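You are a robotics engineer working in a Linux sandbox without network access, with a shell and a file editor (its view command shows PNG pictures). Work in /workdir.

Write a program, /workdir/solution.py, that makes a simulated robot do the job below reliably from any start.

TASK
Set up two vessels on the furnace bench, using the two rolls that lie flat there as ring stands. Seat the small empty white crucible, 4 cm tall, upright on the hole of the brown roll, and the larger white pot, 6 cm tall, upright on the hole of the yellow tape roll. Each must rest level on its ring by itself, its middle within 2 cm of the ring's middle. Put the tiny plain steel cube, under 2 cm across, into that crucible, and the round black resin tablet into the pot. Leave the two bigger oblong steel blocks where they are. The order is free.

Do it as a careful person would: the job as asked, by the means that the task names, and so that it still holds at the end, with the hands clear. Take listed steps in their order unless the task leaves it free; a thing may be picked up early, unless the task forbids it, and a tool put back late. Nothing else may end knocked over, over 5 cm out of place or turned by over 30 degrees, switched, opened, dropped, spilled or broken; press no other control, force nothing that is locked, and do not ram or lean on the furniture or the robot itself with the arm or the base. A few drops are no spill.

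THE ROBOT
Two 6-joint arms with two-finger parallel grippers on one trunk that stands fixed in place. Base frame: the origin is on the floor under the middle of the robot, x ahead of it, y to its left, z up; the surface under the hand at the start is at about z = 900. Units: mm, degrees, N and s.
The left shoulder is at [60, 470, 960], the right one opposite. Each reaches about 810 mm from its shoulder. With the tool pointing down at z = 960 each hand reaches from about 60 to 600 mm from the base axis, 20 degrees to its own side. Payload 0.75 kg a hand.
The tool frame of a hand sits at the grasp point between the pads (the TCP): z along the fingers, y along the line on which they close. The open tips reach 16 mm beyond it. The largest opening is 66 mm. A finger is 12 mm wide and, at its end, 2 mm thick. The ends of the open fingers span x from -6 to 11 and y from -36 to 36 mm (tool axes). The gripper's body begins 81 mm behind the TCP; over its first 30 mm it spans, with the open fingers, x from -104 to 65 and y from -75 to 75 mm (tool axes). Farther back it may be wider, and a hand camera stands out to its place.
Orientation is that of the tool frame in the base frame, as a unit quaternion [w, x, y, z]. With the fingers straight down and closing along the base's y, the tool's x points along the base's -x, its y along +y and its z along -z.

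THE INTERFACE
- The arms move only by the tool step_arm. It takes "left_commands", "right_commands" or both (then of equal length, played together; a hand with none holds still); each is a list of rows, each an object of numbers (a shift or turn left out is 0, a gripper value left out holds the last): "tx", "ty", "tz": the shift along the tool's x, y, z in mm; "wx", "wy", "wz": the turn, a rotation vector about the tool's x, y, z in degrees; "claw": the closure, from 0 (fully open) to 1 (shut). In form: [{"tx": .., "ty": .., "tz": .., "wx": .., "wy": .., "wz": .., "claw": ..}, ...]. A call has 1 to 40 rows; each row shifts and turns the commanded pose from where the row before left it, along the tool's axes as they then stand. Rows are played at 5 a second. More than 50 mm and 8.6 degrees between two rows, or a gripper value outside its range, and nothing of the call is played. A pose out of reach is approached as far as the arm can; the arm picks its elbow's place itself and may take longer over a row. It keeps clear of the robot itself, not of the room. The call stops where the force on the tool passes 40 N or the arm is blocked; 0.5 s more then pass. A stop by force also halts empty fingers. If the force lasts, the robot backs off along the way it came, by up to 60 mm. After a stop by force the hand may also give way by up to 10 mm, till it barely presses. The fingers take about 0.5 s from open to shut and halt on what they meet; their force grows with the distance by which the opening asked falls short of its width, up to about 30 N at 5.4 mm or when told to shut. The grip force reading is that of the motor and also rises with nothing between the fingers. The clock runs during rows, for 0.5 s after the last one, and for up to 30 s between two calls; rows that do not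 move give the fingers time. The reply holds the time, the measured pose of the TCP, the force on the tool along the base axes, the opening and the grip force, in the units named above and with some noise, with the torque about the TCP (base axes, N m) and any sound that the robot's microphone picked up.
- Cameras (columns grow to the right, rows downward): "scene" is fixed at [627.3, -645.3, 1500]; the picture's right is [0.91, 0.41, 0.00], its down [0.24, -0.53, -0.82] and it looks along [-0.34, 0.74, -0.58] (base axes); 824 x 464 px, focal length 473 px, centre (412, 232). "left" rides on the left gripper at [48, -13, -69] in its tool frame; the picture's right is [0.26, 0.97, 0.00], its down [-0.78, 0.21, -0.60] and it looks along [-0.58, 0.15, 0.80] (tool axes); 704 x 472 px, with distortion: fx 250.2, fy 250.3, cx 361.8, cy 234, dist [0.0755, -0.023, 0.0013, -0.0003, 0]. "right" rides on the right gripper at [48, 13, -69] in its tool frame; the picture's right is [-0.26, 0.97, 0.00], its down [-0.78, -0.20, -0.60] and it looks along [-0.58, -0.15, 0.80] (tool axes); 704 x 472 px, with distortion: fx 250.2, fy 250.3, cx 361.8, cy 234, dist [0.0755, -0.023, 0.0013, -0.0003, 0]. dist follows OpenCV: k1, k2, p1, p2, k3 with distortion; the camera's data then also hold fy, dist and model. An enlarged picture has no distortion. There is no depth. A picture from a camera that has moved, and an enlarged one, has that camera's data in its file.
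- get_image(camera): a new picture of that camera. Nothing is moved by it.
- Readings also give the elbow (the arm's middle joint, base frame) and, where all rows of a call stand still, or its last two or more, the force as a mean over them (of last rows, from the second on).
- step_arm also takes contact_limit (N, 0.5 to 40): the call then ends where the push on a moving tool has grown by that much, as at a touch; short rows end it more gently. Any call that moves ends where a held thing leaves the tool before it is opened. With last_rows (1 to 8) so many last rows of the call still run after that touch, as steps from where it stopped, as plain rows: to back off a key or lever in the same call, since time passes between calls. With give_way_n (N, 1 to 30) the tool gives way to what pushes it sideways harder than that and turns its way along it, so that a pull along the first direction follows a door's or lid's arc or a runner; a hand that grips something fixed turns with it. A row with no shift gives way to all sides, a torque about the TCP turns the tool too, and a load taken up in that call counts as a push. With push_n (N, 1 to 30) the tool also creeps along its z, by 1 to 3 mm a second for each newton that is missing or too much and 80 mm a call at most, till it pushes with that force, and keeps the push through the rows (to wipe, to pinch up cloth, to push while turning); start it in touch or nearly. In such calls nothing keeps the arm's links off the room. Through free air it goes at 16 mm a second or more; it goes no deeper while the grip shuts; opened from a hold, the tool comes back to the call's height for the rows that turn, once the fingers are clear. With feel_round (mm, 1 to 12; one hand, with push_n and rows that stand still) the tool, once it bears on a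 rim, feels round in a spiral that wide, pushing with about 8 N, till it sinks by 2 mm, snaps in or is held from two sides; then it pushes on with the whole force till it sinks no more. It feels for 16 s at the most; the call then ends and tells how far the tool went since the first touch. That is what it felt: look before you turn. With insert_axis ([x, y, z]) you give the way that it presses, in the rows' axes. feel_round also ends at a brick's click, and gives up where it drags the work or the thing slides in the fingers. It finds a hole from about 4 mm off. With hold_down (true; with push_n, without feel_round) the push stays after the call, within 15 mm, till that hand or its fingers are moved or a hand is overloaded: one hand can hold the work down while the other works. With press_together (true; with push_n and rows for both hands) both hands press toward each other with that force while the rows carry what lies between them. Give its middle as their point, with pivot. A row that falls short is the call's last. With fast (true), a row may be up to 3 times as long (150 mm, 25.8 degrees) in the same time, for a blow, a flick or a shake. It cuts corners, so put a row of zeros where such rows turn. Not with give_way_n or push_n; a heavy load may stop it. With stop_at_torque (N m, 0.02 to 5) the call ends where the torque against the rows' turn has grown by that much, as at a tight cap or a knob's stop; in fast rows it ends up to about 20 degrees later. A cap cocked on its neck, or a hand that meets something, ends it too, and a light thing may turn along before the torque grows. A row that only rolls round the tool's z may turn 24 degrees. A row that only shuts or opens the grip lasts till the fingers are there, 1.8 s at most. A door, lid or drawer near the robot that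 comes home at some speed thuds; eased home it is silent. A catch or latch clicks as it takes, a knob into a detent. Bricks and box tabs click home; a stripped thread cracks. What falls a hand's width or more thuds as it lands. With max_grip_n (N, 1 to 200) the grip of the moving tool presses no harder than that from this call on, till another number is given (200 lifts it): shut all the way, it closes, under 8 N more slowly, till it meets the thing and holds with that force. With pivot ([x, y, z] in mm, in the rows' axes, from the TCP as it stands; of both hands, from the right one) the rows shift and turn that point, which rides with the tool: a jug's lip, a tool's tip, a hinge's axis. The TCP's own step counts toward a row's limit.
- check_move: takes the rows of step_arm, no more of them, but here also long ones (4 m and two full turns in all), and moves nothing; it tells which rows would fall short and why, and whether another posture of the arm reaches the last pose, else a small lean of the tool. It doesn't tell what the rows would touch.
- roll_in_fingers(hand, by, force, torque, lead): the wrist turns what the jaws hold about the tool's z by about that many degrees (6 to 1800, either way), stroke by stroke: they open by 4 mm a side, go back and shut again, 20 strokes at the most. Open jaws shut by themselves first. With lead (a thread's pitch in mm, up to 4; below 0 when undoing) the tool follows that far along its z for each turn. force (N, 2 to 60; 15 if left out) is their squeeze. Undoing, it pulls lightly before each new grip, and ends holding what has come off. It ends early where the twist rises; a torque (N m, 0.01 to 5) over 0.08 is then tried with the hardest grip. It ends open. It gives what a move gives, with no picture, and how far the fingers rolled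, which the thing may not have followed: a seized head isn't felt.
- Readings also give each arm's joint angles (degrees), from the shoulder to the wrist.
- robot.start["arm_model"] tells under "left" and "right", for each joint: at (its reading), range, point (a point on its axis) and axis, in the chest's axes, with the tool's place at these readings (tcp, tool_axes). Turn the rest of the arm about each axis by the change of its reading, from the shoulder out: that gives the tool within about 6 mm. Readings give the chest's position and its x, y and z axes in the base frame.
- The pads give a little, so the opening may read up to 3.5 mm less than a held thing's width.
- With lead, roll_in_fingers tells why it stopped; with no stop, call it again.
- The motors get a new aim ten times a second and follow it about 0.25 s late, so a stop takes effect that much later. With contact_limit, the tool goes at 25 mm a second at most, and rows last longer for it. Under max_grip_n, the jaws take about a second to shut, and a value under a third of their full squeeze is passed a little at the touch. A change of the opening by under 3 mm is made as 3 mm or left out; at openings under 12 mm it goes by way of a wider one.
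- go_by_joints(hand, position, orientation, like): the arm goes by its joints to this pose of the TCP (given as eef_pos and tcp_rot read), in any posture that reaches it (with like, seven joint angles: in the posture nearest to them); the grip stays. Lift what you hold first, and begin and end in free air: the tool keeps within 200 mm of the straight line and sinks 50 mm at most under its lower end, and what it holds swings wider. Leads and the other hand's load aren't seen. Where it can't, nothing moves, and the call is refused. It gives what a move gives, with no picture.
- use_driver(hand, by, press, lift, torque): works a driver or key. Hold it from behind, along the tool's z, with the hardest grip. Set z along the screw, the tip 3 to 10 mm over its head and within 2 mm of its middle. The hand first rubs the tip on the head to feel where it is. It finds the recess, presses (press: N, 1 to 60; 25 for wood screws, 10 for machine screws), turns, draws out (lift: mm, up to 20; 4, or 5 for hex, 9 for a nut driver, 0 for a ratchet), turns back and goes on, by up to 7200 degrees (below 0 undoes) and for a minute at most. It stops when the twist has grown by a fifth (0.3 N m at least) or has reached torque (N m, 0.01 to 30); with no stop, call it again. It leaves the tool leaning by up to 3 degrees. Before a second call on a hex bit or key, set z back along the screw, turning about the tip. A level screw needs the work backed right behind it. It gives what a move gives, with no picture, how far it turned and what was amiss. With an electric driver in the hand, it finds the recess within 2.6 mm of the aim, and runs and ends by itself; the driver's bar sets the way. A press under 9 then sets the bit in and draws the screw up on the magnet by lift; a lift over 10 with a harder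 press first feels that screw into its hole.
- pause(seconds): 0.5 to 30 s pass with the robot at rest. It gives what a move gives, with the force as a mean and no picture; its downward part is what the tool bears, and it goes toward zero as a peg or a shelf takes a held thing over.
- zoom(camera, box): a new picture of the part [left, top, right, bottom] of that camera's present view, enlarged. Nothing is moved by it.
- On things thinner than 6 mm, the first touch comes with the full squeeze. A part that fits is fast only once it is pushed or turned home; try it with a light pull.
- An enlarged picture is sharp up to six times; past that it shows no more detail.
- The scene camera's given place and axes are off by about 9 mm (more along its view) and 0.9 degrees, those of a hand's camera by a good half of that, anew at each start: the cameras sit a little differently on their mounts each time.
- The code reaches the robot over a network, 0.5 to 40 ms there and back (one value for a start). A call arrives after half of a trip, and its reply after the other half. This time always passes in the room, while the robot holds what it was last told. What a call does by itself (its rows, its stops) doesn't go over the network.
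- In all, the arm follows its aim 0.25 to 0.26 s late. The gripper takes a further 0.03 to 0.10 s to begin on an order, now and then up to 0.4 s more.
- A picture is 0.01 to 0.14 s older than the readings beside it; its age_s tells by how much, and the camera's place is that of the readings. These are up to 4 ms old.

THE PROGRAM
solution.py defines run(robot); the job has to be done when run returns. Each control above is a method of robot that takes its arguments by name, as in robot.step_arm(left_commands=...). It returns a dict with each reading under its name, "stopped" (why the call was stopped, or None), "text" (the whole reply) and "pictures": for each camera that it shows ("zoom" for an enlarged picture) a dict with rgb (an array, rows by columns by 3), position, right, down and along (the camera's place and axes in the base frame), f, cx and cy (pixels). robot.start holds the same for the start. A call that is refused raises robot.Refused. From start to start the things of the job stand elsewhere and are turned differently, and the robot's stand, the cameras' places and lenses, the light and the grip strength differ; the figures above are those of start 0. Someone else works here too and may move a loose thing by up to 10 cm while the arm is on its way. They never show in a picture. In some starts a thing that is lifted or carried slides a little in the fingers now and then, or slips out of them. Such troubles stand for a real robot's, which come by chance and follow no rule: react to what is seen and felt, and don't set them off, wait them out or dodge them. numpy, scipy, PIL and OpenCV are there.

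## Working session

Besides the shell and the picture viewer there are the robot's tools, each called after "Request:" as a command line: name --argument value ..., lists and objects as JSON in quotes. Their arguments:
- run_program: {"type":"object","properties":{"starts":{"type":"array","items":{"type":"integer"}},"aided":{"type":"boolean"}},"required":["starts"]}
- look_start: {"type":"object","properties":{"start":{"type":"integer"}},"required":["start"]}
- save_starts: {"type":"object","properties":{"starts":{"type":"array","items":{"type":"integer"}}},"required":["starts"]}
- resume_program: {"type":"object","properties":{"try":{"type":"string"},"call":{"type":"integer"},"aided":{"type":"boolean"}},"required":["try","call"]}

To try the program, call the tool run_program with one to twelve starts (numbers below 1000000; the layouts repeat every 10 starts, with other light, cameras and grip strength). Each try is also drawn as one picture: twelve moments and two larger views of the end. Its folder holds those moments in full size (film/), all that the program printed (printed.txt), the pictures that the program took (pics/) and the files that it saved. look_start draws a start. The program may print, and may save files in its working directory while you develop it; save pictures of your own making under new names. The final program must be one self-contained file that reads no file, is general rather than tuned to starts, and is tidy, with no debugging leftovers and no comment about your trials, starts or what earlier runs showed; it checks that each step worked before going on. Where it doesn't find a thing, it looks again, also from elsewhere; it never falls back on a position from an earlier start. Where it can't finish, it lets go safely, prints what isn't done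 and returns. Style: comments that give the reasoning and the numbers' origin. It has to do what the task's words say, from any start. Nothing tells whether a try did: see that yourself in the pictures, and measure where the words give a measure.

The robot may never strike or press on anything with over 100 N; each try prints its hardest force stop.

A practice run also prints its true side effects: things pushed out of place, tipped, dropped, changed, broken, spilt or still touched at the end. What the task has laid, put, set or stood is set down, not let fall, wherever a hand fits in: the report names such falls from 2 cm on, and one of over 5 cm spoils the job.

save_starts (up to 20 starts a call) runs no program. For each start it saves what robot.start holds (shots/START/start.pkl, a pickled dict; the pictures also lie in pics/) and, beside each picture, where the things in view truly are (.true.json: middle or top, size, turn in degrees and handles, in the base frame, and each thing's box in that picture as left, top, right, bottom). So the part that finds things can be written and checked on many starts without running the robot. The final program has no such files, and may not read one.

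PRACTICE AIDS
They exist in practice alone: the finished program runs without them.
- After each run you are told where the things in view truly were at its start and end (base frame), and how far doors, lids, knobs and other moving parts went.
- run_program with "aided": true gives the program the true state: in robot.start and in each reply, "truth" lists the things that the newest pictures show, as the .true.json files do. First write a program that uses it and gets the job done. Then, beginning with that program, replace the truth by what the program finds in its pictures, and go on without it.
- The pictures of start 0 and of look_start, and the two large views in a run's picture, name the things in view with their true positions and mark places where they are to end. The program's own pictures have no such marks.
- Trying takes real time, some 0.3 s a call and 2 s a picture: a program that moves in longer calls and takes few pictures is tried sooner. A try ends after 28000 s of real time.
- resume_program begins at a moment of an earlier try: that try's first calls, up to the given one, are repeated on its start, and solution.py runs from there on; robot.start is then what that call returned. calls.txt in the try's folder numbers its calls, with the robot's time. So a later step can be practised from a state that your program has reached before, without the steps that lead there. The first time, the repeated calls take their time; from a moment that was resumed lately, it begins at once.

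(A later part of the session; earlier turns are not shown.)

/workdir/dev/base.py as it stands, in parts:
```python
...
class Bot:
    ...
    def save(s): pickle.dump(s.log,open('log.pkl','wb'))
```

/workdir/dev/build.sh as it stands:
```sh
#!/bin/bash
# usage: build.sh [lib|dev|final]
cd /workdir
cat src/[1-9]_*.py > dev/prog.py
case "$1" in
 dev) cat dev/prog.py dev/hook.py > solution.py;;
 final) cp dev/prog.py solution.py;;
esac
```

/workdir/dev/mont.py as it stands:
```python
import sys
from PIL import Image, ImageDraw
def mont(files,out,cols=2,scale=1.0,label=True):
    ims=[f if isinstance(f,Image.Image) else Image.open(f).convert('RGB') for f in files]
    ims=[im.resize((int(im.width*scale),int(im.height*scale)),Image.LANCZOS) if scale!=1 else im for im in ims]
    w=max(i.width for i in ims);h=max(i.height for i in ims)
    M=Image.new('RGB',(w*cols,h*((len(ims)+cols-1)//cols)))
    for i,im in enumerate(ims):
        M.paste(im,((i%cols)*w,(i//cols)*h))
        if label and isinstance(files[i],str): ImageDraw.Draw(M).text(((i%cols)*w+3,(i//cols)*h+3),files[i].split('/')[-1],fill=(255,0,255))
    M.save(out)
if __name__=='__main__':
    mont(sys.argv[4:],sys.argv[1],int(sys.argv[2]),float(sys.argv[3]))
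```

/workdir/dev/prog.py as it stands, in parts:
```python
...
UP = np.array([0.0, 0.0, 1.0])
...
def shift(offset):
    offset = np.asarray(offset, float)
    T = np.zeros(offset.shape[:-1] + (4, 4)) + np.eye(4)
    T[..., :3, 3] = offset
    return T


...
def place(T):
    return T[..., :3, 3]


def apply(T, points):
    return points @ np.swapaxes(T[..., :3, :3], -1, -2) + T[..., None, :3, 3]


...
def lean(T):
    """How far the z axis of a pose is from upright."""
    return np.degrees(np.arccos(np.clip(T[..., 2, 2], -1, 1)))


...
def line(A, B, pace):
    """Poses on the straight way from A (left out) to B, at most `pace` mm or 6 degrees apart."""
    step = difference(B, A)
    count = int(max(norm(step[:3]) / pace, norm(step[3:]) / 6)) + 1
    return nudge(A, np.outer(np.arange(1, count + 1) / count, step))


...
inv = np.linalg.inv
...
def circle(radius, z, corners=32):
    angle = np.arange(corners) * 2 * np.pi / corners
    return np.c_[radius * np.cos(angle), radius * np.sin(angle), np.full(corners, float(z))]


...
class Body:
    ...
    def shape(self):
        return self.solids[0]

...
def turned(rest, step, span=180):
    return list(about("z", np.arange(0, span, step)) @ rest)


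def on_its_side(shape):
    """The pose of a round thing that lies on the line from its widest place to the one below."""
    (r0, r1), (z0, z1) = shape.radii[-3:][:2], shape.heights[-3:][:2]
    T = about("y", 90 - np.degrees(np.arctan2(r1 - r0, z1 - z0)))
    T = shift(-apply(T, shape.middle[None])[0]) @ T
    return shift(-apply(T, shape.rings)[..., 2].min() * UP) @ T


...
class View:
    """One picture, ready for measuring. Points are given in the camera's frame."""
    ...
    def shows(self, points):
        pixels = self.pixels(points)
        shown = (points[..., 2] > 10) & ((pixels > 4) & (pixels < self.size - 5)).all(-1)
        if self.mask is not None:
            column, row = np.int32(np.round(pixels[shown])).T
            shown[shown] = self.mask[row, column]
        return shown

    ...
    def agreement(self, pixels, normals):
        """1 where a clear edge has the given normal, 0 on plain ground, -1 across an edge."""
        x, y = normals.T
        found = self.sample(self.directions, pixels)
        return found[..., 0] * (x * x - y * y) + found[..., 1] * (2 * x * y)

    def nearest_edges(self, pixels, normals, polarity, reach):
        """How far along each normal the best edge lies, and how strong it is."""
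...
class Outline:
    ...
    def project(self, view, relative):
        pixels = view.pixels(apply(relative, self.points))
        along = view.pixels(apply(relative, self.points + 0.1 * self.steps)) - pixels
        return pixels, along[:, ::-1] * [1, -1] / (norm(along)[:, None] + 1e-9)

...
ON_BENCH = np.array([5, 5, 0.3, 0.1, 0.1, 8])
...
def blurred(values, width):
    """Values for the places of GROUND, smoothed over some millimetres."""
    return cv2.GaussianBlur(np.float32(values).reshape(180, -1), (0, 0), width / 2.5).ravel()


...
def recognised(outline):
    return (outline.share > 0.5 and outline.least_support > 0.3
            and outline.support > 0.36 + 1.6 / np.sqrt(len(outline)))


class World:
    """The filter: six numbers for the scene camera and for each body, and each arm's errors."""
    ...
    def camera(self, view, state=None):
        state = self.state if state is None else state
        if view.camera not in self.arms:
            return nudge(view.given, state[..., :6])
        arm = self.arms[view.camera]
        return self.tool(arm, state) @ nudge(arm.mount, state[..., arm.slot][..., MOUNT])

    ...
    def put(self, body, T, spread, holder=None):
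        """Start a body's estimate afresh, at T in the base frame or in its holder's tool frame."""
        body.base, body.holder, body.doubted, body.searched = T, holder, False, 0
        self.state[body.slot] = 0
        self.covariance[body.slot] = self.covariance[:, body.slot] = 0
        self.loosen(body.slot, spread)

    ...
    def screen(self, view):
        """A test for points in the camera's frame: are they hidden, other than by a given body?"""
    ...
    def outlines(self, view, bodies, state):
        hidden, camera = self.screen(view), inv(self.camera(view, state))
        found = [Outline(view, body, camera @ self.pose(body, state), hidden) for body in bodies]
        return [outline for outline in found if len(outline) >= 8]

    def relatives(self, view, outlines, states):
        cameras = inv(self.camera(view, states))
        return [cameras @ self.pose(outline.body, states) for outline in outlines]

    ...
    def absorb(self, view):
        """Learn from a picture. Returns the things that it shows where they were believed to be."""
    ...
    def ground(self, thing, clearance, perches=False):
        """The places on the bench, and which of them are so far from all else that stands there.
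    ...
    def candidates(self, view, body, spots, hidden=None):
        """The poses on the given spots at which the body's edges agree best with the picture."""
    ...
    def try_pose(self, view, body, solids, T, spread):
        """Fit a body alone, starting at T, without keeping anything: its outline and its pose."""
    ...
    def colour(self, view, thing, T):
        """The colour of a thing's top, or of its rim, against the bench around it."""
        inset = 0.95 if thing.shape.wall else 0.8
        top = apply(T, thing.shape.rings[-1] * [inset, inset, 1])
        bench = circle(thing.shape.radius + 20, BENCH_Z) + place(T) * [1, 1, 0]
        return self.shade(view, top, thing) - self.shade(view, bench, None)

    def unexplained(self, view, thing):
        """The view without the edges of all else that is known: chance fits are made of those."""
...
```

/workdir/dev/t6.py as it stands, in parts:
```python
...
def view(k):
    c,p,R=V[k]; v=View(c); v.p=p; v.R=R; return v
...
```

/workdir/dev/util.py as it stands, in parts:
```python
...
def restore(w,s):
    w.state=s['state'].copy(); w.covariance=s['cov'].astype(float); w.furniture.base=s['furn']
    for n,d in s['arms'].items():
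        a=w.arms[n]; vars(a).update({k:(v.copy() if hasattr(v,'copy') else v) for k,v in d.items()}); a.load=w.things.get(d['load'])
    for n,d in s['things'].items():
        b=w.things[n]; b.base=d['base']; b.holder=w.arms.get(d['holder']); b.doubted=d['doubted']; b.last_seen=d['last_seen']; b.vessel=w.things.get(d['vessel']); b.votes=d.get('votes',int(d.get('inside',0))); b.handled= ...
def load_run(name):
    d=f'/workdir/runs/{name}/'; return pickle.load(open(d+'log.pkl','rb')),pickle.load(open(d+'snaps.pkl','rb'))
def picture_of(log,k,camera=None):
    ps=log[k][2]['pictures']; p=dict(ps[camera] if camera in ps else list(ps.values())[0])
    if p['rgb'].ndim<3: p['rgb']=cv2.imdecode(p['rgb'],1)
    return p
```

```bash
cd /workdir; ls runs | tail -20; cat runs/015_start23/trace.txt | cut -c1-220 | sed -n 1,200p
```

```text
012_start8
013_start0
013_start1
013_start2
013_start3
013_start4
013_start5
013_start6
013_start8
013_start9
014_start0
014_start1
014_start3
014_start8
015_start20
015_start22
015_start23
015_start25
015_start27
015_start28
0 LOOK scene 637 | new ['yellow roll', 'brown roll', 'pot', 'tablet', 'block', 'second block', 'stud', 'second stud', 'cube'] | dtool 
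1 LOOK scene 1464 yellow 0.99/129; brown 0.98/160; tablet 0.93/73; block 0.86/92; second 0.85/81; cube 0.70/54 | new ['crucible'] | dtool 
2 LOOK scene 1760 yellow 0.99/254; brown 0.98/196; pot 0.64/33; tablet 0.86/87; block 0.88/111; second 0.86/97 | new [] | dtool 
3 LOOK scene 2109 yellow 0.96/124; pot 0.90/226; stud 0.78/103; second 0.79/85 | new [] | dtool 
3 LOOK left 250 pot 0.97/99; stud 0.57/61; second 0.87/53 | new [] | dtool [1.5 4.9 2.1 2.8 1.1 0.4]
3 LOOK right 250 cube 0.38/13; brown 0.85/13; crucib 0.64/76; tablet 0.95/20; block 0.80/40; second 0.79/47 | new [] | dtool [3.7 4. -0.5 -0.4 -2.6 1.5]
3 ## right hand: the cube to the crucible
4 MOVE left 4 to [220. 470. 1120.] az -0 t 0 miss [-1.6 0.1 1.3 -0.1 -0.7 -0.2] q [111. -3. 105. 2.] F 11 
5 CLAW right 38.0 -> 38.0 0.0
6 MOVE right 27 to [510.4 -255.1 958.2] az 161 t 35 miss [-0.2 0.4 -0.8 0.4 0.4 -0.1] q [ 94. -33. 55. -106.] F 6 
7 LOOK right 250 brown 1.00/36; block 0.81/79; cube 0.84/45 | new [] | dtool [1.3 -0.1 2.6 -1.2 -0.4 0.2]
7  true cube [541.0, -267.0, 907.0] tilt 0 z [900.0, 914.0] est [544.5 -267.6 907.5] lean 0.0
8 MOVE right 5 to [522.5 -258.9 941.8] az 158 t 35 miss [0.8 1.6 0.6 0.1 -0.1 0.2] q [ 93. -34. 53. -103.] F 17 
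9 LOOK right 250 brown 1.00/17; cube 0.80/60 | new [] | dtool [0.4 -0.5 0.2 -0.2 -0. -0.]
9  true cube [541.0, -267.0, 907.0] tilt 0 z [900.0, 914.0] est [544.8 -267.9 907.9] lean 0.0
10 MOVE right 6 to [536.1 -264.5 921.2] az 158 t 35 miss [0.7 0.3 0.4 0.1 -0.3 -0.3] q [ 92. -35. 50. -102.] F 15 
11 LOOK right 250 cube 0.93/87 | new [] | dtool [0.1 -0.8 0.6 -0.1 0. 0.]
11  true cube [541.0, -267.0, 907.0] tilt 0 z [900.0, 914.0] est [545.1 -268.2 907.8] lean 0.0
12 CLAW right 0.0 -> 15.3 12.5
13 MOVE right 6 to [534.2 -263.3 947.1] az 158 t 35 miss [-1.3 -0.4 -7.3 -0.5 1. -0.4] q [ 90. -33. 54. -104.] F 10 
14 LOOK right 250 brown 1.00/8; cube 0.84/67 | new [] | dtool [-0.1 0. -0. 0. -0. -0.]
14  true cube [537.0, -266.0, 925.0] tilt 0 z [918.0, 932.0] est [540.6 -267.5 924.6] lean 1.6
14  held [-0.5 -0.2 1.2 0.2 1.6 2.]
15 MOVE right 26 to [434.3 -286. 987.6] az 45 t 0 miss [1.1 -0.2 0.1 0.3 -0.3 -0.1] q [88. 3. 81. -18.] F 20 
16 LOOK right 250 crucib 0.56/176; block 0.87/100; cube 0.92/52 | new [] | dtool [0.5 0.1 0.2 -0.1 0.1 0.2]
16  true crucible [429.0, -288.0, 920.0] tilt 0 z [900.0, 940.0] est [432.2 -288. 920.4] lean 0.0
16  true cube [432.0, -286.0, 972.0] tilt 34 z [961.0, 983.0] est [436.7 -285.5 970.3] lean 34.0
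16  held [-0.5 -0.3 1.3 0.7 1.3 1.8]
17 MOVE right 3 to [434.3 -285.8 977.7] az 45 t 0 miss [-0.6 -0.3 1.9 0.2 -0.1 0.2] q [90. 3. 79. -18.] F 8 
18 LOOK right 250 crucib 0.71/170; block 0.93/90; cube 0.94/53 | new [] | dtool [0.1 -0.1 0.3 -0.2 0. 0.1]
18  true crucible [429.0, -288.0, 920.0] tilt 0 z [900.0, 940.0] est [432.3 -288. 920.4] lean 0.0
18  true cube [430.0, -286.0, 963.0] tilt 34 z [952.0, 974.0] est [434.8 -285.5 962.4] lean 34.2
18  held [-0.6 -0.4 1.2 1.1 0.9 1.7]
19 MOVE right 1 to [434.4 -285.9 977.8] az 45 t 0 miss [-0.2 -0.1 1.1 0.1 -0.1 0.2] q [90. 3. 79. -18.] F 15 
20 LOOK right 250 crucib 0.66/174; block 0.93/90; cube 0.94/53 | new [] | dtool [0.1 -0. 0.2 -0.1 0. 0.]
20  true crucible [429.0, -288.0, 920.0] tilt 0 z [900.0, 940.0] est [432.3 -288.1 920.5] lean 0.0
20  true cube [430.0, -286.0, 963.0] tilt 35 z [952.0, 974.0] est [435.5 -285.1 961.7] lean 34.8
20  held [-0.7 -0.4 1.1 1.4 0.4 1.6]
21 MOVE right 6 to [434.4 -286. 952.] az 45 t 0 miss [-0.1 -0.1 0.6 0.3 -0.1 -0.4] q [93. 4. 74. -17.] F 7 
22 LOOK right 250 crucib 0.60/198; block 0.93/68; cube 0.97/31 | new [] | dtool [-0.1 -0.2 -0.3 -0.1 0.1 -0.]
22  true crucible [429.0, -288.0, 920.0] tilt 0 z [900.0, 940.0] est [432.3 -288. 920.5] lean 0.0
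22  true cube [430.0, -286.0, 936.0] tilt 35 z [925.0, 947.0] est [434.9 -285.5 935.8] lean 35.1
22  held [-0.3 -0.4 0.5 1.6 0.1 2.]
23 MOVE right 3 to [434.5 -285.9 946.] az 45 t 0 miss [0. -0.5 0.4 0. 0.1 0.] q [94. 3. 73. -18.] F 6 
24 CLAW right 18.8 -> 18.3 0.0
25 CLAW right 7.0 -> 8.4 0.0
26 MOVE right 9 to [434.2 -285.4 989.9] az 45 t 0 miss [-0.6 -0.9 -1.2 0.1 0.2 -0.2] q [88. 4. 81. -18.] F 10 
27 LOOK right 250 crucib 0.57/185; block 0.91/99 | new [] | dtool [0.3 -0.1 0.5 0.2 0.1 -0.]
27  true crucible [429.0, -288.0, 920.0] tilt 0 z [900.0, 940.0] est [432.5 -287.9 920.5] lean 0.1
27  INSIDE cube 1 votes 1
27 ## right hand: the crucible to the brown roll
28 CLAW right 66.0 -> 65.8 0.0
29 MOVE right 14 to [444.1 -331.3 968.] az 105 t 55 miss [-1.4 1. -1.4 0.1 0.1 -0.3] q [ 98. 55. 88. -120.] F 16 
30 LOOK right 250 yellow 0.57/76; brown 0.91/46; pot 0.57/44; crucib 0.52/189; tablet 0.42/24; block 0.62/13; second 0.63/19; stud 0.68/22 | new [] | dtool [0.9 -0.7 0.6 -0.5 0.5 -0.6]
30  true crucible [429.0, -288.0, 920.0] tilt 0 z [900.0, 940.0] est [432.3 -287.2 920.7] lean 0.0
31 MOVE right 5 to [439.6 -314.9 956.6] az 105 t 55 miss [0.1 -0.4 -0.2 0.1 0. 0.3] q [ 99. 56. 86. -122.] F 7 
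32 LOOK right 250 yellow 0.72/68; brown 0.93/42; pot 0.86/21; crucib 0.54/211; block 0.82/11; second 0.12/8; stud 0.59/22 | new [] | dtool [0. -0. -0.2 -0. 0.1 -0.1]
32  true crucible [429.0, -288.0, 920.0] tilt 0 z [900.0, 940.0] est [432.2 -287.3 920.7] lean 0.0
33 MOVE right 6 to [434.3 -295.2 942.3] az 105 t 55 miss [-1. -0. -1.8 -0.2 0. 0.1] q [102. 57. 82. -123.] F 6 
34 MOVE right 1 to [434.3 -295.2 942.3] az 105 t 55 miss [-0.8 0.5 0.3 0.1 0.2 0.4] q [101. 57. 83. -123.] F 10 
35 LOOK right 250 yellow 0.75/20; brown 0.73/37; pot 0.83/12; crucib 0.48/253; block 0.90/10; stud 0.46/13 | new [] | dtool [-0. 0. -0.1 -0.1 0.1 -0.1]
35  true crucible [429.0, -288.0, 920.0] tilt 0 z [900.0, 940.0] est [432.1 -287.4 920.7] lean 0.0
36 CLAW right 0.0 -> 44.8 16.6
37 MOVE right 6 to [436.2 -299.3 968.7] az 105 t 55 miss [-0.3 -0.5 -1. 0.2 -0.1 -0.] q [ 99. 57. 85. -120.] F 2 stopped in row 7 (right hand): the held thing left the tool; the commanded pose is now the measured one
37 ## the right arm stopped: stopped in row 7 (right hand): the held thing left the tool; the commanded pose is now the measured one
37 ## the crucible has slipped out of the fingers
38 LOOK scene 1690 yellow 1.00/27; brown 1.00/75; tablet 0.97/32; block 0.94/49; second 0.81/74 | new [] | dtool 
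39 MOVE right 12 to [457.7 -247.9 992.1] az 105 t 15 miss [0.8 1.3 -0.9 0.5 -0.1 0.1] q [73. -11. 90. -68.] F 20 
40 LOOK right 250 | new ['cube'] | dtool [0.3 0. -0.2 0. -0.1 0.]
41 MOVE right 6 to [439. -325.3 992.1] az 75 t 15 miss [0.5 1. -2. -0.1 0.1 0.] q [83. -8. 92. -47.] F 21 
42 LOOK right 250 | new [] | dtool [0.2 0.1 0. -0. -0.1 0.]
43 MOVE right 6 to [429.7 -190.5 983.6] az 105 t 30 miss [-0.4 0.2 2.7 0.4 -0.3 -0.1] q [64. -22. 102. -57.] F 24 
44 LOOK right 250 block 0.72/32; cube 0.32/71 | new [] | dtool [-0.4 0.2 0.3 0. -0. 0.]
45 MOVE right 29 to [493.2 -356.5 1054.9] az -45 t 15 miss [-0.3 -1.7 -3.3 0.2 0.7 0.1] q [58. 16. 107. 58.] F 26 
46 LOOK right 250 cube 0.62/47 | new [] | dtool [0.5 -0.3 -1.2 -0.1 -0.1 -0.]
47 MOVE right 5 to [462.7 -235. 1054.9] az -60 t 15 miss [1.3 0.2 -0. -0.1 -0.2 -0.2] q [61. 18. 99. 87.] F 22 
48 LOOK right 250 tablet 0.98/43; block 0.80/90 | new [] | dtool [-0. 1.5 1.2 0. -0. 0.1]
49 MOVE right 8 to [496.4 -390.2 992.1] az -75 t 15 miss [-0.5 0.3 -0.5 0.2 0.2 0.1] q [79. 18. 87. 78.] F 7 
50 LOOK right 250 cube 0.10/31 | new [] | dtool [-0. -0. -0.3 -0. -0. 0.]
51 MOVE right 29 to [466.5 -410.2 992.1] az 75 t 15 miss [-0.3 -0.1 1. 0.2 -0.3 -0.] q [84. -10. 89. -58.] F 18 
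52 LOOK right 250 | new [] | dtool [0. -0. -0.2 0. -0. -0.]
53 MOVE right 11 to [405.7 -196.5 1011.] az 15 t 0 miss [0.1 0.9 2.1 0.1 -0.3 0.1] q [78. 3. 87. 24.] F 19 
54 LOOK right 250 yellow 1.00/12; tablet 0.95/91; block 0.82/102; second 0.81/151; cube 0.12/59? | new ['crucible'] | dtool [-1.3 0.9 -0.8 -0.2 0.1 -0.2]
55 MOVE right 11 to [436.6 -273.3 1004.3] az 75 t 15 miss [0.4 -0.1 1.1 -0.2 0.3 -0.] q [73. -7. 98. -42.] F 4 
56 LOOK right 250 crucib 0.62/185 | new [] | dtool [0.5 -0.4 -0.5 -0. -0.1 0.]
57 MOVE right 8 to [415.3 -310. 1004.3] az 45 t 15 miss [-0.8 -0.4 0.4 0. -0.2 0.] q [105. 10. 64. -25.] F 18 
58 LOOK right 250 crucib 0.74/163; tablet 1.00/17; block 0.92/89 | new [] | dtool [0.3 0. 0.2 -0.3 0.4 -0.2]
59 LOOK scene 1729 brown 1.00/44; crucib 0.80/129 | new [] | dtool 
60 MOVE right 12 to [455.1 -208.1 992.1] az 105 t 15 miss [0.2 0.4 -0. 0.3 -0.6 0.2] q [66. -11. 93. -65.] F 24 
61 LOOK right 250 crucib 0.63/133; block 0.86/56 | new [] | dtool [0.4 -0.4 -0.2 0.3 -0.1 -0.]
61 ## right hand: the crucible to the brown roll
62 CLAW right 66.0 -> 65.6 0.1
63 MOVE right 12 to [442.4 -337.5 968.] az 105 t 55 miss [-2. 0.9 -1.5 -0.1 0.3 0.5] q [ 97. 54. 90. -122.] F 5 
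64 LOOK right 250 yellow 0.57/72; brown 0.86/44; pot 0.51/43; crucib 0.54/185; tablet 0.54/24; second 0.67/18; stud 0.68/22 | new [] | dtool [-0. -0.6 1.1 -0.1 -0. -0.1]
64  true crucible [427.0, -294.0, 920.0] tilt 0 z [900.0, 940.0] est [430.8 -294.1 920.5] lean 0.0
65 MOVE right 4 to [438.2 -321.7 956.4] az 105 t 55 miss [-0.5 0.2 -1. -0.1 0.1 0.] q [ 99. 55. 86. -122.] F 6 
66 LOOK right 250 yellow 0.63/67; brown 0.97/36; pot 0.86/21; crucib 0.53/206; second 0.38/8; stud 0.59/22 | new [] | dtool [0.1 0. -0.3 -0. 0.1 -0.1]
66  true crucible [427.0, -294.0, 920.0] tilt 0 z [900.0, 940.0] est [430.8 -294.1 920.5] lean 0.0
67 MOVE right 5 to [432.9 -301.9 942.1] az 105 t 55 miss [0.4 1. 0.7 0.1 -0. 0.2] q [101. 57. 83. -123.] F 6 
68 LOOK right 250 yellow 0.79/24; brown 0.75/36; pot 0.85/13; crucib 0.49/249; stud 0.64/14 | new [] | dtool [-0.2 -0. -0.1 -0.1 0.1 -0.]
68  true crucible [427.0, -294.0, 920.0] tilt 0 z [900.0, 940.0] est [430.8 -294.1 920.5] lean 0.0
69 CLAW right 0.0 -> 44.0 13.3
70 MOVE right 6 to [433.6 -305.2 965.2] az 105 t 55 miss [-0.6 -0.4 -2.3 0.1 0.4 -0.1] q [100. 56. 86. -120.] F 11 
71 LOOK right 250 brown 0.60/116; pot 0.48/33; crucib 0.68/250; stud 0.11/9; cube 0.00/86? | new [] | dtool [0. 0. 0.3 -0.1 -0.2 0.]
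71  true crucible [427.0, -299.0, 943.0] tilt 0 z [923.0, 963.0] est [431. -299.9 943.8] lean 0.5
71  INSIDE cube 0 votes 0
71  held [-1.2 -0.1 -2.6 0.2 0.4 0.2]
72 MOVE right 22 to [613.8 -9.7 997.5] az 30 t 55 miss [1.9 -0.6 2.4 0.3 0. -0.2] q [46. -15. 35. 23.] F 32 
73 LOOK right 250 brown 0.95/311; crucib 0.61/255 | new [] | dtool [1.5 2.8 -1.9 0.2 -0.2 0.2]
73  true crucible [617.0, -5.0, 979.0] tilt 1 z [958.0, 1000.0] est [622.3 -4.4 978.4] lean 0.6
73  INSIDE cube 0 votes 0
73  held [-1. -0. -2.7 -0.1 0.4 0.2]
74 MOVE right 3 to [616.4 -7.9 987.7] az 30 t 55 miss [-0.8 1.1 0. 0.3 0.2 0.2] q [47. -15. 34. 24.] F 5 
75 LOOK right 250 brown 0.89/296; crucib 0.62/254 | new [] | dtool [0.1 0.1 -0. -0. -0. 0.]
75  true crucible [615.0, -5.0, 968.0] tilt 1 z [948.0, 989.0] est [620.8 -4.1 968.1] lean 0.3
75  INSIDE cube 0 votes 0
75  held [-0.8 -0. -2.9 -0.2 0.4 0.2]
76 MOVE right 4 to [620.2 -5.6 970.7] az 30 t 55 miss [0.2 -0.6 0.8 0.2 0.2 -0.1] q [47. -16. 32. 25.] F 31 
77 LOOK right 250 brown 0.87/357; crucib 0.56/213 | new [] | dtool [0.3 0. -0.1 -0.1 0. 0.]
77  true crucible [620.0, -4.0, 952.0] tilt 1 z [932.0, 973.0] est [625.7 -3.7 952.] lean 0.1
77  INSIDE cube 0 votes 0
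77  held [-0.9 -0.1 -2.9 -0.1 0.5 0.2]
78 MOVE right 7 to [620. -5.6 955.7] az 30 t 55 miss [1.1 0.5 8.2 0.6 -0.9 -0.] q [49. -19. 29. 27.] F 16 
80 LOOK right 250 brown 0.75/320; crucib 0.57/196 | new [] | dtool [-0. 0.1 0. 0. -0. 0.]
80  true crucible [621.0, -3.0, 945.0] tilt 1 z [925.0, 966.0] est [625.6 -3. 946.] lean 2.1
80  INSIDE cube 0 votes 0
80  held [-1.5 -0.1 -4.4 0.1 -0.3 -0.4]
81 MOVE right 2 to [621.3 -5.5 967.4] az 30 t 55 miss [-1.4 0.5 -0.1 0.1 0.1 -0.2] q [46. -15. 33. 25.] F 33 
82 MOVE right 6 to [621.3 -5.5 954.4] az 30 t 55 miss [0.7 0.5 9.6 0.5 -0.7 0.1] q [47. -16. 31. 25.] F 11 
84 LOOK right 250 brown 0.79/323; crucib 0.55/200 | new [] | dtool [0. 0. -0.2 -0. -0. 0.]
84  true crucible [621.0, -3.0, 945.0] tilt 4 z [923.0, 968.0] est [626. -2.9 947.2] lean 1.9
84  INSIDE cube 0 votes 0
84  held [-2.6 -0.4 -5.4 0.2 -1.1 -1.]
85 CLAW right 59.2 -> 59.3 0.1
86 MOVE right 10 to [590.5 -24. 989.3] az 30 t 56 miss [-0.1 -0.6 -5.8 -0.3 0.3 0.1] q [63. -21. 27. 31.] F 29 
87 LOOK right 250 brown 0.89/253; crucib 0.54/147 | new [] | dtool [1.3 0.9 0. -0.1 0. 0.1]
87  true crucible [621.0, -3.0, 945.0] tilt 4 z [922.0, 967.0] est [625.5 -3.1 945.4] lean 2.6
87  INSIDE cube 0 votes 0
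88 MOVE right 30 to [572.6 -33.4 1007.6] az -150 t 45 miss [0.6 -1.4 3.7 0.4 -0.6 -0.1] q [ 55. -10. 44. -160.] F 13 
89 LOOK right 250 yellow 1.00/69; brown 0.82/200; pot 0.70/27; crucib 0.84/170; second 0.82/11 | new [] | dtool [-0.1 2.1 -0.5 -0.2 -0.2 0.2]
89  INSIDE cube 1 votes 1
89 ## left hand: the tablet to the pot
89 ## there is no clear way for the right hand
90 LOOK left 250 second 0.80/56 | new [] | dtool [-0.5 0. 1.5 -0.1 0.1 -0.1]
90 ## left hand: the tablet to the pot
90 ## there is no clear way for the right hand
91 LOOK left 250 second 0.84/56 | new [] | dtool [-0.4 0.1 1.1 -0. 0.1 -0.]
91 ## left hand: the tablet to the pot
91 ## there is no clear way for the right hand
92 LOOK left 250 second 0.84/55 | new [] | dtool [-0.3 0.1 0.7 -0. 0. -0.]
92 ## left hand: the tablet to the pot
92 ## there is no clear way for the right hand
93 LOOK left 250 second 0.85/55 | new [] | dtool [-0.3 0.1 0.5 -0. 0. -0.]
93 ## left hand: the tablet to the pot
93 ## there is no clear way for the right hand
94 LOOK left 250 second 0.84/55 | new [] | dtool [-0.3 0.1 0.3 -0. -0. -0.]
94 ## left hand: the tablet to the pot
94 ## there is no clear way for the right hand
95 LOOK left 250 second 0.85/55 | new [] | dtool [-0.2 0.1 0.3 -0. -0. -0.]
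95 ## left hand: the tablet to the pot
95 ## there is no clear way for the right hand
96 LOOK left 250 second 0.85/55 | new [] | dtool [-0.2 0.1 0.2 -0. -0. -0.]
96 ## left hand: the tablet to the pot
96 ## there is no clear way for the right hand
97 LOOK left 250 second 0.85/55 | new [] | dtool [-0.2 0.1 0.1 -0. -0. -0.]
97 ## left hand: the tablet to the pot
97 ## there is no clear way for the right hand
98 LOOK left 250 second 0.85/55 | new [] | dtool [-0.2 0.1 0.1 -0. -0. -0.]
98 ## left hand: the tablet to the pot
98 ## there is no clear way for the right hand
99 LOOK left 250 second 0.85/55 | new [] | dtool [-0.1 0.1 0.1 -0. -0. -0.]
99 ## there is no clear way for the right hand
100 LOOK scene 3286 yellow 0.97/36; brown 0.94/150; crucib 0.80/152 | new [] | dtool 
101 LOOK scene 3791 pot 0.98/173; stud 0.70/96 | new [] | dtool 
101 ## left hand: the tablet to the pot
101 ## there is no clear way for the right hand
102 LOOK left 250 second 0.85/55 | new [] | dtool [-0.1 0.1 0.1 -0. -0. -0.]
102 ## left hand: the tablet to the pot
102 ## there is no clear way for the right hand
103 LOOK left 250 second 0.85/55 | new [] | dtool [-0.1 0.1 0. -0. -0. -0.]
103 ## left hand: the tablet to the pot
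103 ## there is no clear way for the right hand
104 LOOK left 250 second 0.85/55 | new [] | dtool [-0.1 0. 0.1 -0. -0. -0.]
104 ## left hand: the tablet to the pot
104 ## there is no clear way for the right hand
105 LOOK left 250 second 0.85/55 | new [] | dtool [-0.1 0. 0.1 -0. -0. -0.]
105 ## left hand: the tablet to the pot
105 ## there is no clear way for the right hand
106 LOOK left 250 second 0.84/55 | new [] | dtool [-0.1 0.1 0.1 -0. -0. -0.]
106 ## left hand: the tablet to the pot
106 ## there is no clear way for the right hand
107 LOOK left 250 second 0.82/55 | new [] | dtool [-0.1 0. 0. -0. -0. -0.]
107 ## left hand: the tablet to the pot
107 ## there is no clear way for the right hand
108 LOOK left 250 second 0.84/55 | new [] | dtool [-0.1 0. 0. 0. -0. -0.]
108 ## left hand: the tablet to the pot
108 ## there is no clear way for the right hand
109 LOOK left 250 second 0.84/55 | new [] | dtool [-0.1 0. 0. -0. -0. -0.]
109 ## left hand: the tablet to the pot
109 ## there is no clear way for the right hand
```

```bash
cd /workdir; d=runs/015_start23; ls $d | head -80; python3 dev/mont.py v/a.png 3 0.7 $d/o038_scene.jpg $d/o040_right.jpg $d/o042_right.jpg $d/o044_right.jpg $d/o046_right.jpg $d/o048_right.jpg $d/o050_right.jpg $d/o052_right.jpg $d/o054_right.jpg
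```

```text
calls.txt
film
film.png
log.pkl
o000_scene.jpg
o001_scene.jpg
o002_scene.jpg
o003_left.jpg
o003_right.jpg
o003_scene.jpg
o007_right.jpg
o009_right.jpg
o011_right.jpg
o014_right.jpg
o016_right.jpg
o018_right.jpg
o020_right.jpg
o022_right.jpg
o027_right.jpg
o030_right.jpg
o032_right.jpg
o035_right.jpg
o038_scene.jpg
o040_right.jpg
o042_right.jpg
o044_right.jpg
o046_right.jpg
o048_right.jpg
o050_right.jpg
o052_right.jpg
o054_right.jpg
o056_right.jpg
o058_right.jpg
o059_scene.jpg
o061_right.jpg
o064_right.jpg
o066_right.jpg
o068_right.jpg
o071_right.jpg
o073_right.jpg
o075_right.jpg
o077_right.jpg
o080_right.jpg
o084_right.jpg
o087_right.jpg
o089_right.jpg
o090_left.jpg
o091_left.jpg
o092_left.jpg
o093_left.jpg
o094_left.jpg
o095_left.jpg
o096_left.jpg
o097_left.jpg
o098_left.jpg
o099_left.jpg
o100_scene.jpg
o101_scene.jpg
o102_left.jpg
o103_left.jpg
o104_left.jpg
o105_left.jpg
o106_left.jpg
o107_left.jpg
o108_left.jpg
o109_left.jpg
o110_left.jpg
o111_left.jpg
o112_scene.jpg
o113_scene.jpg
o114_left.jpg
o115_left.jpg
o116_left.jpg
o117_left.jpg
o118_left.jpg
o119_left.jpg
o120_left.jpg
o121_left.jpg
o122_left.jpg
o123_left.jpg
```

View /workdir/v/a.png

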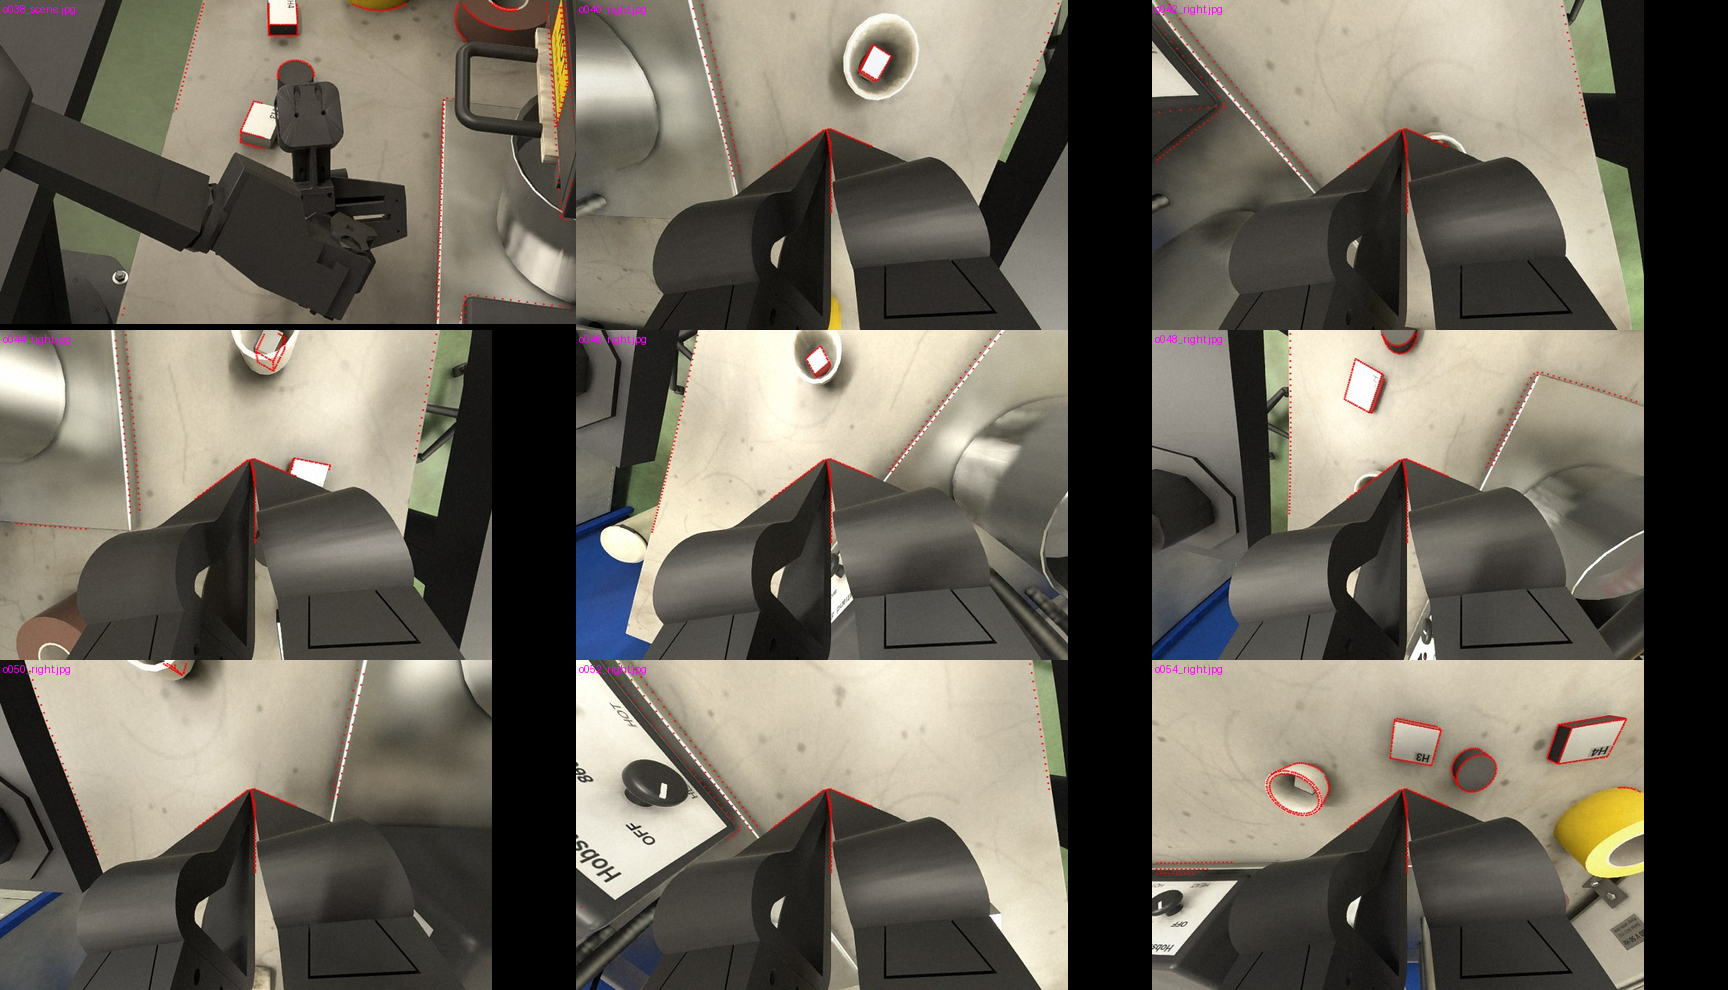

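```bash
cd /workdir/dev; export OMP_NUM_THREADS=1 OPENBLAS_NUM_THREADS=1; ./build.sh lib; cat > j1.py <<'E'
from util import *
import prog as P
from prog import *
log,snaps=load_run('015_start23')
w=World(log[0][2]); w.furniture.count=1
for k,cam,pre,post,names in snaps:
    if k in (40,44,46):
        restore(w,pre); view=View(cam,picture_of(log,k,cam)); w.absorb(view)
        th=w.things['crucible']; th.rests=[np.eye(4)]+turned(on_its_side(th.shape),15,360); w.things['cube'].base=None
        spots,free=w.ground(th,.5*th.shape.radius,True)
        middles = apply(inv(w.camera(view)), spots + 0.6 * th.height * UP)
        seen=free&view.shows(middles); seen[seen]=~w.screen(view)(middles[seen],th)
        rest=w.unexplained(view,th)
        for st in w.candidates(rest,th,spots[free&(blurred(seen,8)>.02)])+[shift([430.8,-294,900])]:
            o,T=w.try_pose(rest,th,th.solids,st,ON_BENCH*[1,1,1,1,1,lean(st)>45])
            print(k,place(st),lean(st).round(),'->',place(T),'sup %.2f least %.2f n %d share %.2f'%(o.support,o.least_support,len(o),o.share),recognised(o),w.colour(view,th,T),view.faint)
E
python3 j1.py
```

```text
40 [ 430.78 -294.11  900.  ] 0.0 -> [ 430.57 -293.71  900.08] sup 0.45 least 0.34 n 266 share 1.00 False [0.22 0.25 0.31] 0.016973142
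40 [ 478.25 -333.1   918.7 ] 85.0 -> [ 477.07 -334.83  918.71] sup 0.15 least 0.00 n 170 share 0.70 False [0.04 0.06 0.06] 0.016973142
40 [ 423.34 -277.59  918.7 ] 85.0 -> [ 423.7  -277.32  918.72] sup 0.25 least 0.19 n 202 share 1.00 False [-0.12 -0.13 -0.14] 0.016973142
40 [ 566.99 -220.29  918.7 ] 85.0 -> [ 566.99 -220.29  918.7 ] sup 0.00 least 0.00 n 42 share 0.29 False [nan nan nan] 0.016973142
40 [ 510.67 -248.07  918.7 ] 85.0 -> [ 510.67 -248.07  918.7 ] sup 0.00 least 0.00 n 48 share 0.32 False [nan nan nan] 0.016973142
40 [ 430.8 -294.   900. ] 0.0 -> [ 430.56 -293.68  900.07] sup 0.44 least 0.33 n 266 share 1.00 False [0.22 0.25 0.31] 0.016973142
44 [ 433.21 -294.02  900.  ] 0.0 -> [ 432.19 -294.6   900.03] sup 0.61 least 0.48 n 135 share 0.48 False [0.19 0.23 0.32] 0.017003477
44 [ 435.7  -279.02  900.  ] 0.0 -> [ 435.52 -278.9   900.  ] sup 0.24 least 0.19 n 190 share 0.72 False [-0.5  -0.51 -0.53] 0.017003477
44 [ 547.14 -178.9   918.7 ] 85.0 -> [ 545.45 -178.75  918.7 ] sup 0.16 least 0.00 n 37 share 0.23 False [nan nan nan] 0.017003477
44 [ 373.46 -278.09  918.7 ] 85.0 -> [ 372.55 -277.44  918.7 ] sup 0.21 least 0.00 n 78 share 0.64 False [-0.07 -0.07 -0.08] 0.017003477
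44 [ 511.59 -183.72  918.7 ] 85.0 -> [ 511.59 -183.72  918.7 ] sup 0.00 least 0.00 n 32 share 0.39 False [nan nan nan] 0.017003477
44 [ 430.8 -294.   900. ] 0.0 -> [ 431.58 -294.6   900.  ] sup 0.58 least 0.48 n 137 share 0.49 False [0.19 0.23 0.33] 0.017003477
46 [ 430.83 -293.84  900.  ] 0.0 -> [ 431.31 -294.12  899.98] sup 0.42 least 0.28 n 155 share 0.74 False [0.04 0.08 0.13] 0.017165227
46 [ 465.77 -307.84  918.7 ] 85.0 -> [ 466.68 -306.92  918.66] sup 0.24 least 0.19 n 94 share 0.95 False [-0.26 -0.26 -0.28] 0.017165227
46 [ 398.68 -485.38  918.7 ] 85.0 -> [ 399.02 -483.28  918.7 ] sup 0.04 least 0.00 n 28 share 0.27 False [nan nan nan] 0.017165227
46 [ 340.89 -595.4   918.7 ] 85.0 -> [ 336.34 -597.64  918.73] sup 0.55 least 0.12 n 42 share 0.66 False [-0.64 -0.47 -0.57] 0.017165227
46 [ 393.68 -497.89  918.7 ] 85.0 -> [ 393.68 -497.89  918.7 ] sup 0.00 least 0.00 n 26 share 0.25 False [nan nan nan] 0.017165227
46 [ 430.8 -294.   900. ] 0.0 -> [ 431.33 -294.18  899.98] sup 0.42 least 0.29 n 155 share 0.74 False [0.04 0.08 0.13] 0.017165227
```

```bash
cd /workdir/dev; export OMP_NUM_THREADS=1 OPENBLAS_NUM_THREADS=1; cat > j2.py <<'E'
from util import *
import prog as P
from prog import *
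def show(run,k,name='crucible',T0=None,z=5):
    log,snaps=load_run(run)
    w=World(log[0][2]); w.furniture.count=1
    kk,cam,pre,post,names=[s for s in snaps if s[0]==k][0]
    restore(w,post); p=picture_of(log,k,cam); view=View(cam,p)
    th=w.things[name]
    if T0 is not None:
        w.things['cube'].base=None
        o,T=w.try_pose(view,th,th.solids,T0,ON_BENCH*[1,1,1,1,1,0]); w.put(th,T,np.zeros(6))
    o=w.outlines(view,[th],w.state)[0]; T=w.relatives(view,[o],w.state)[0]
    px,nr=o.project(view,T); noise=np.hypot(.4,th.tolerance*o.scale); reach=int(max(2,2.5*noise))
    mis,st=view.nearest_edges(px,nr,o.polarity,reach); ag=view.agreement(px+mis[:,None]*nr,nr)
    lo=np.maximum(px.min(0)-8,0).astype(int); hi=(px.max(0)+8).astype(int); z=420/(hi-lo).max()
    im=cv2.resize(p['rgb'][lo[1]:hi[1],lo[0]:hi[0]],None,fx=z,fy=z,interpolation=cv2.INTER_CUBIC).copy(); raw=im.copy()
    for a,m,s,g,n in zip(px,mis,st,ag,nr):
        c=(0,0,255) if s<=.7*view.faint else (255,160,0) if g<=.35 else (255,0,0) if abs(m)>=.4+1.5*noise else (0,200,0)
        b=(a-lo+.5)*z-.5; cv2.circle(im,tuple(np.int32(b*16)),28,c,-1,cv2.LINE_AA,4)
        if c[2]==0: cv2.line(im,tuple(np.int32(b*16)),tuple(np.int32((b+m*n*z)*16)),c,1,cv2.LINE_AA,4)
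    out=np.zeros((425,850,3),np.uint8); out[:im.shape[0],:im.shape[1]]=raw; out[:im.shape[0],425:425+im.shape[1]]=im
    return out
ims=[show('015_start23',40,T0=shift([430.8,-294,900])),show('015_start23',35),show('015_start23',84),show('015_start23',87),show('015_start23',27),show('015_start23',89)]
Image.fromarray(np.vstack([np.hstack(ims[i:i+2]) for i in (0,2,4)])).save('/workdir/v/a.png')
E
python3 j2.py
```

```text
(no output)
```

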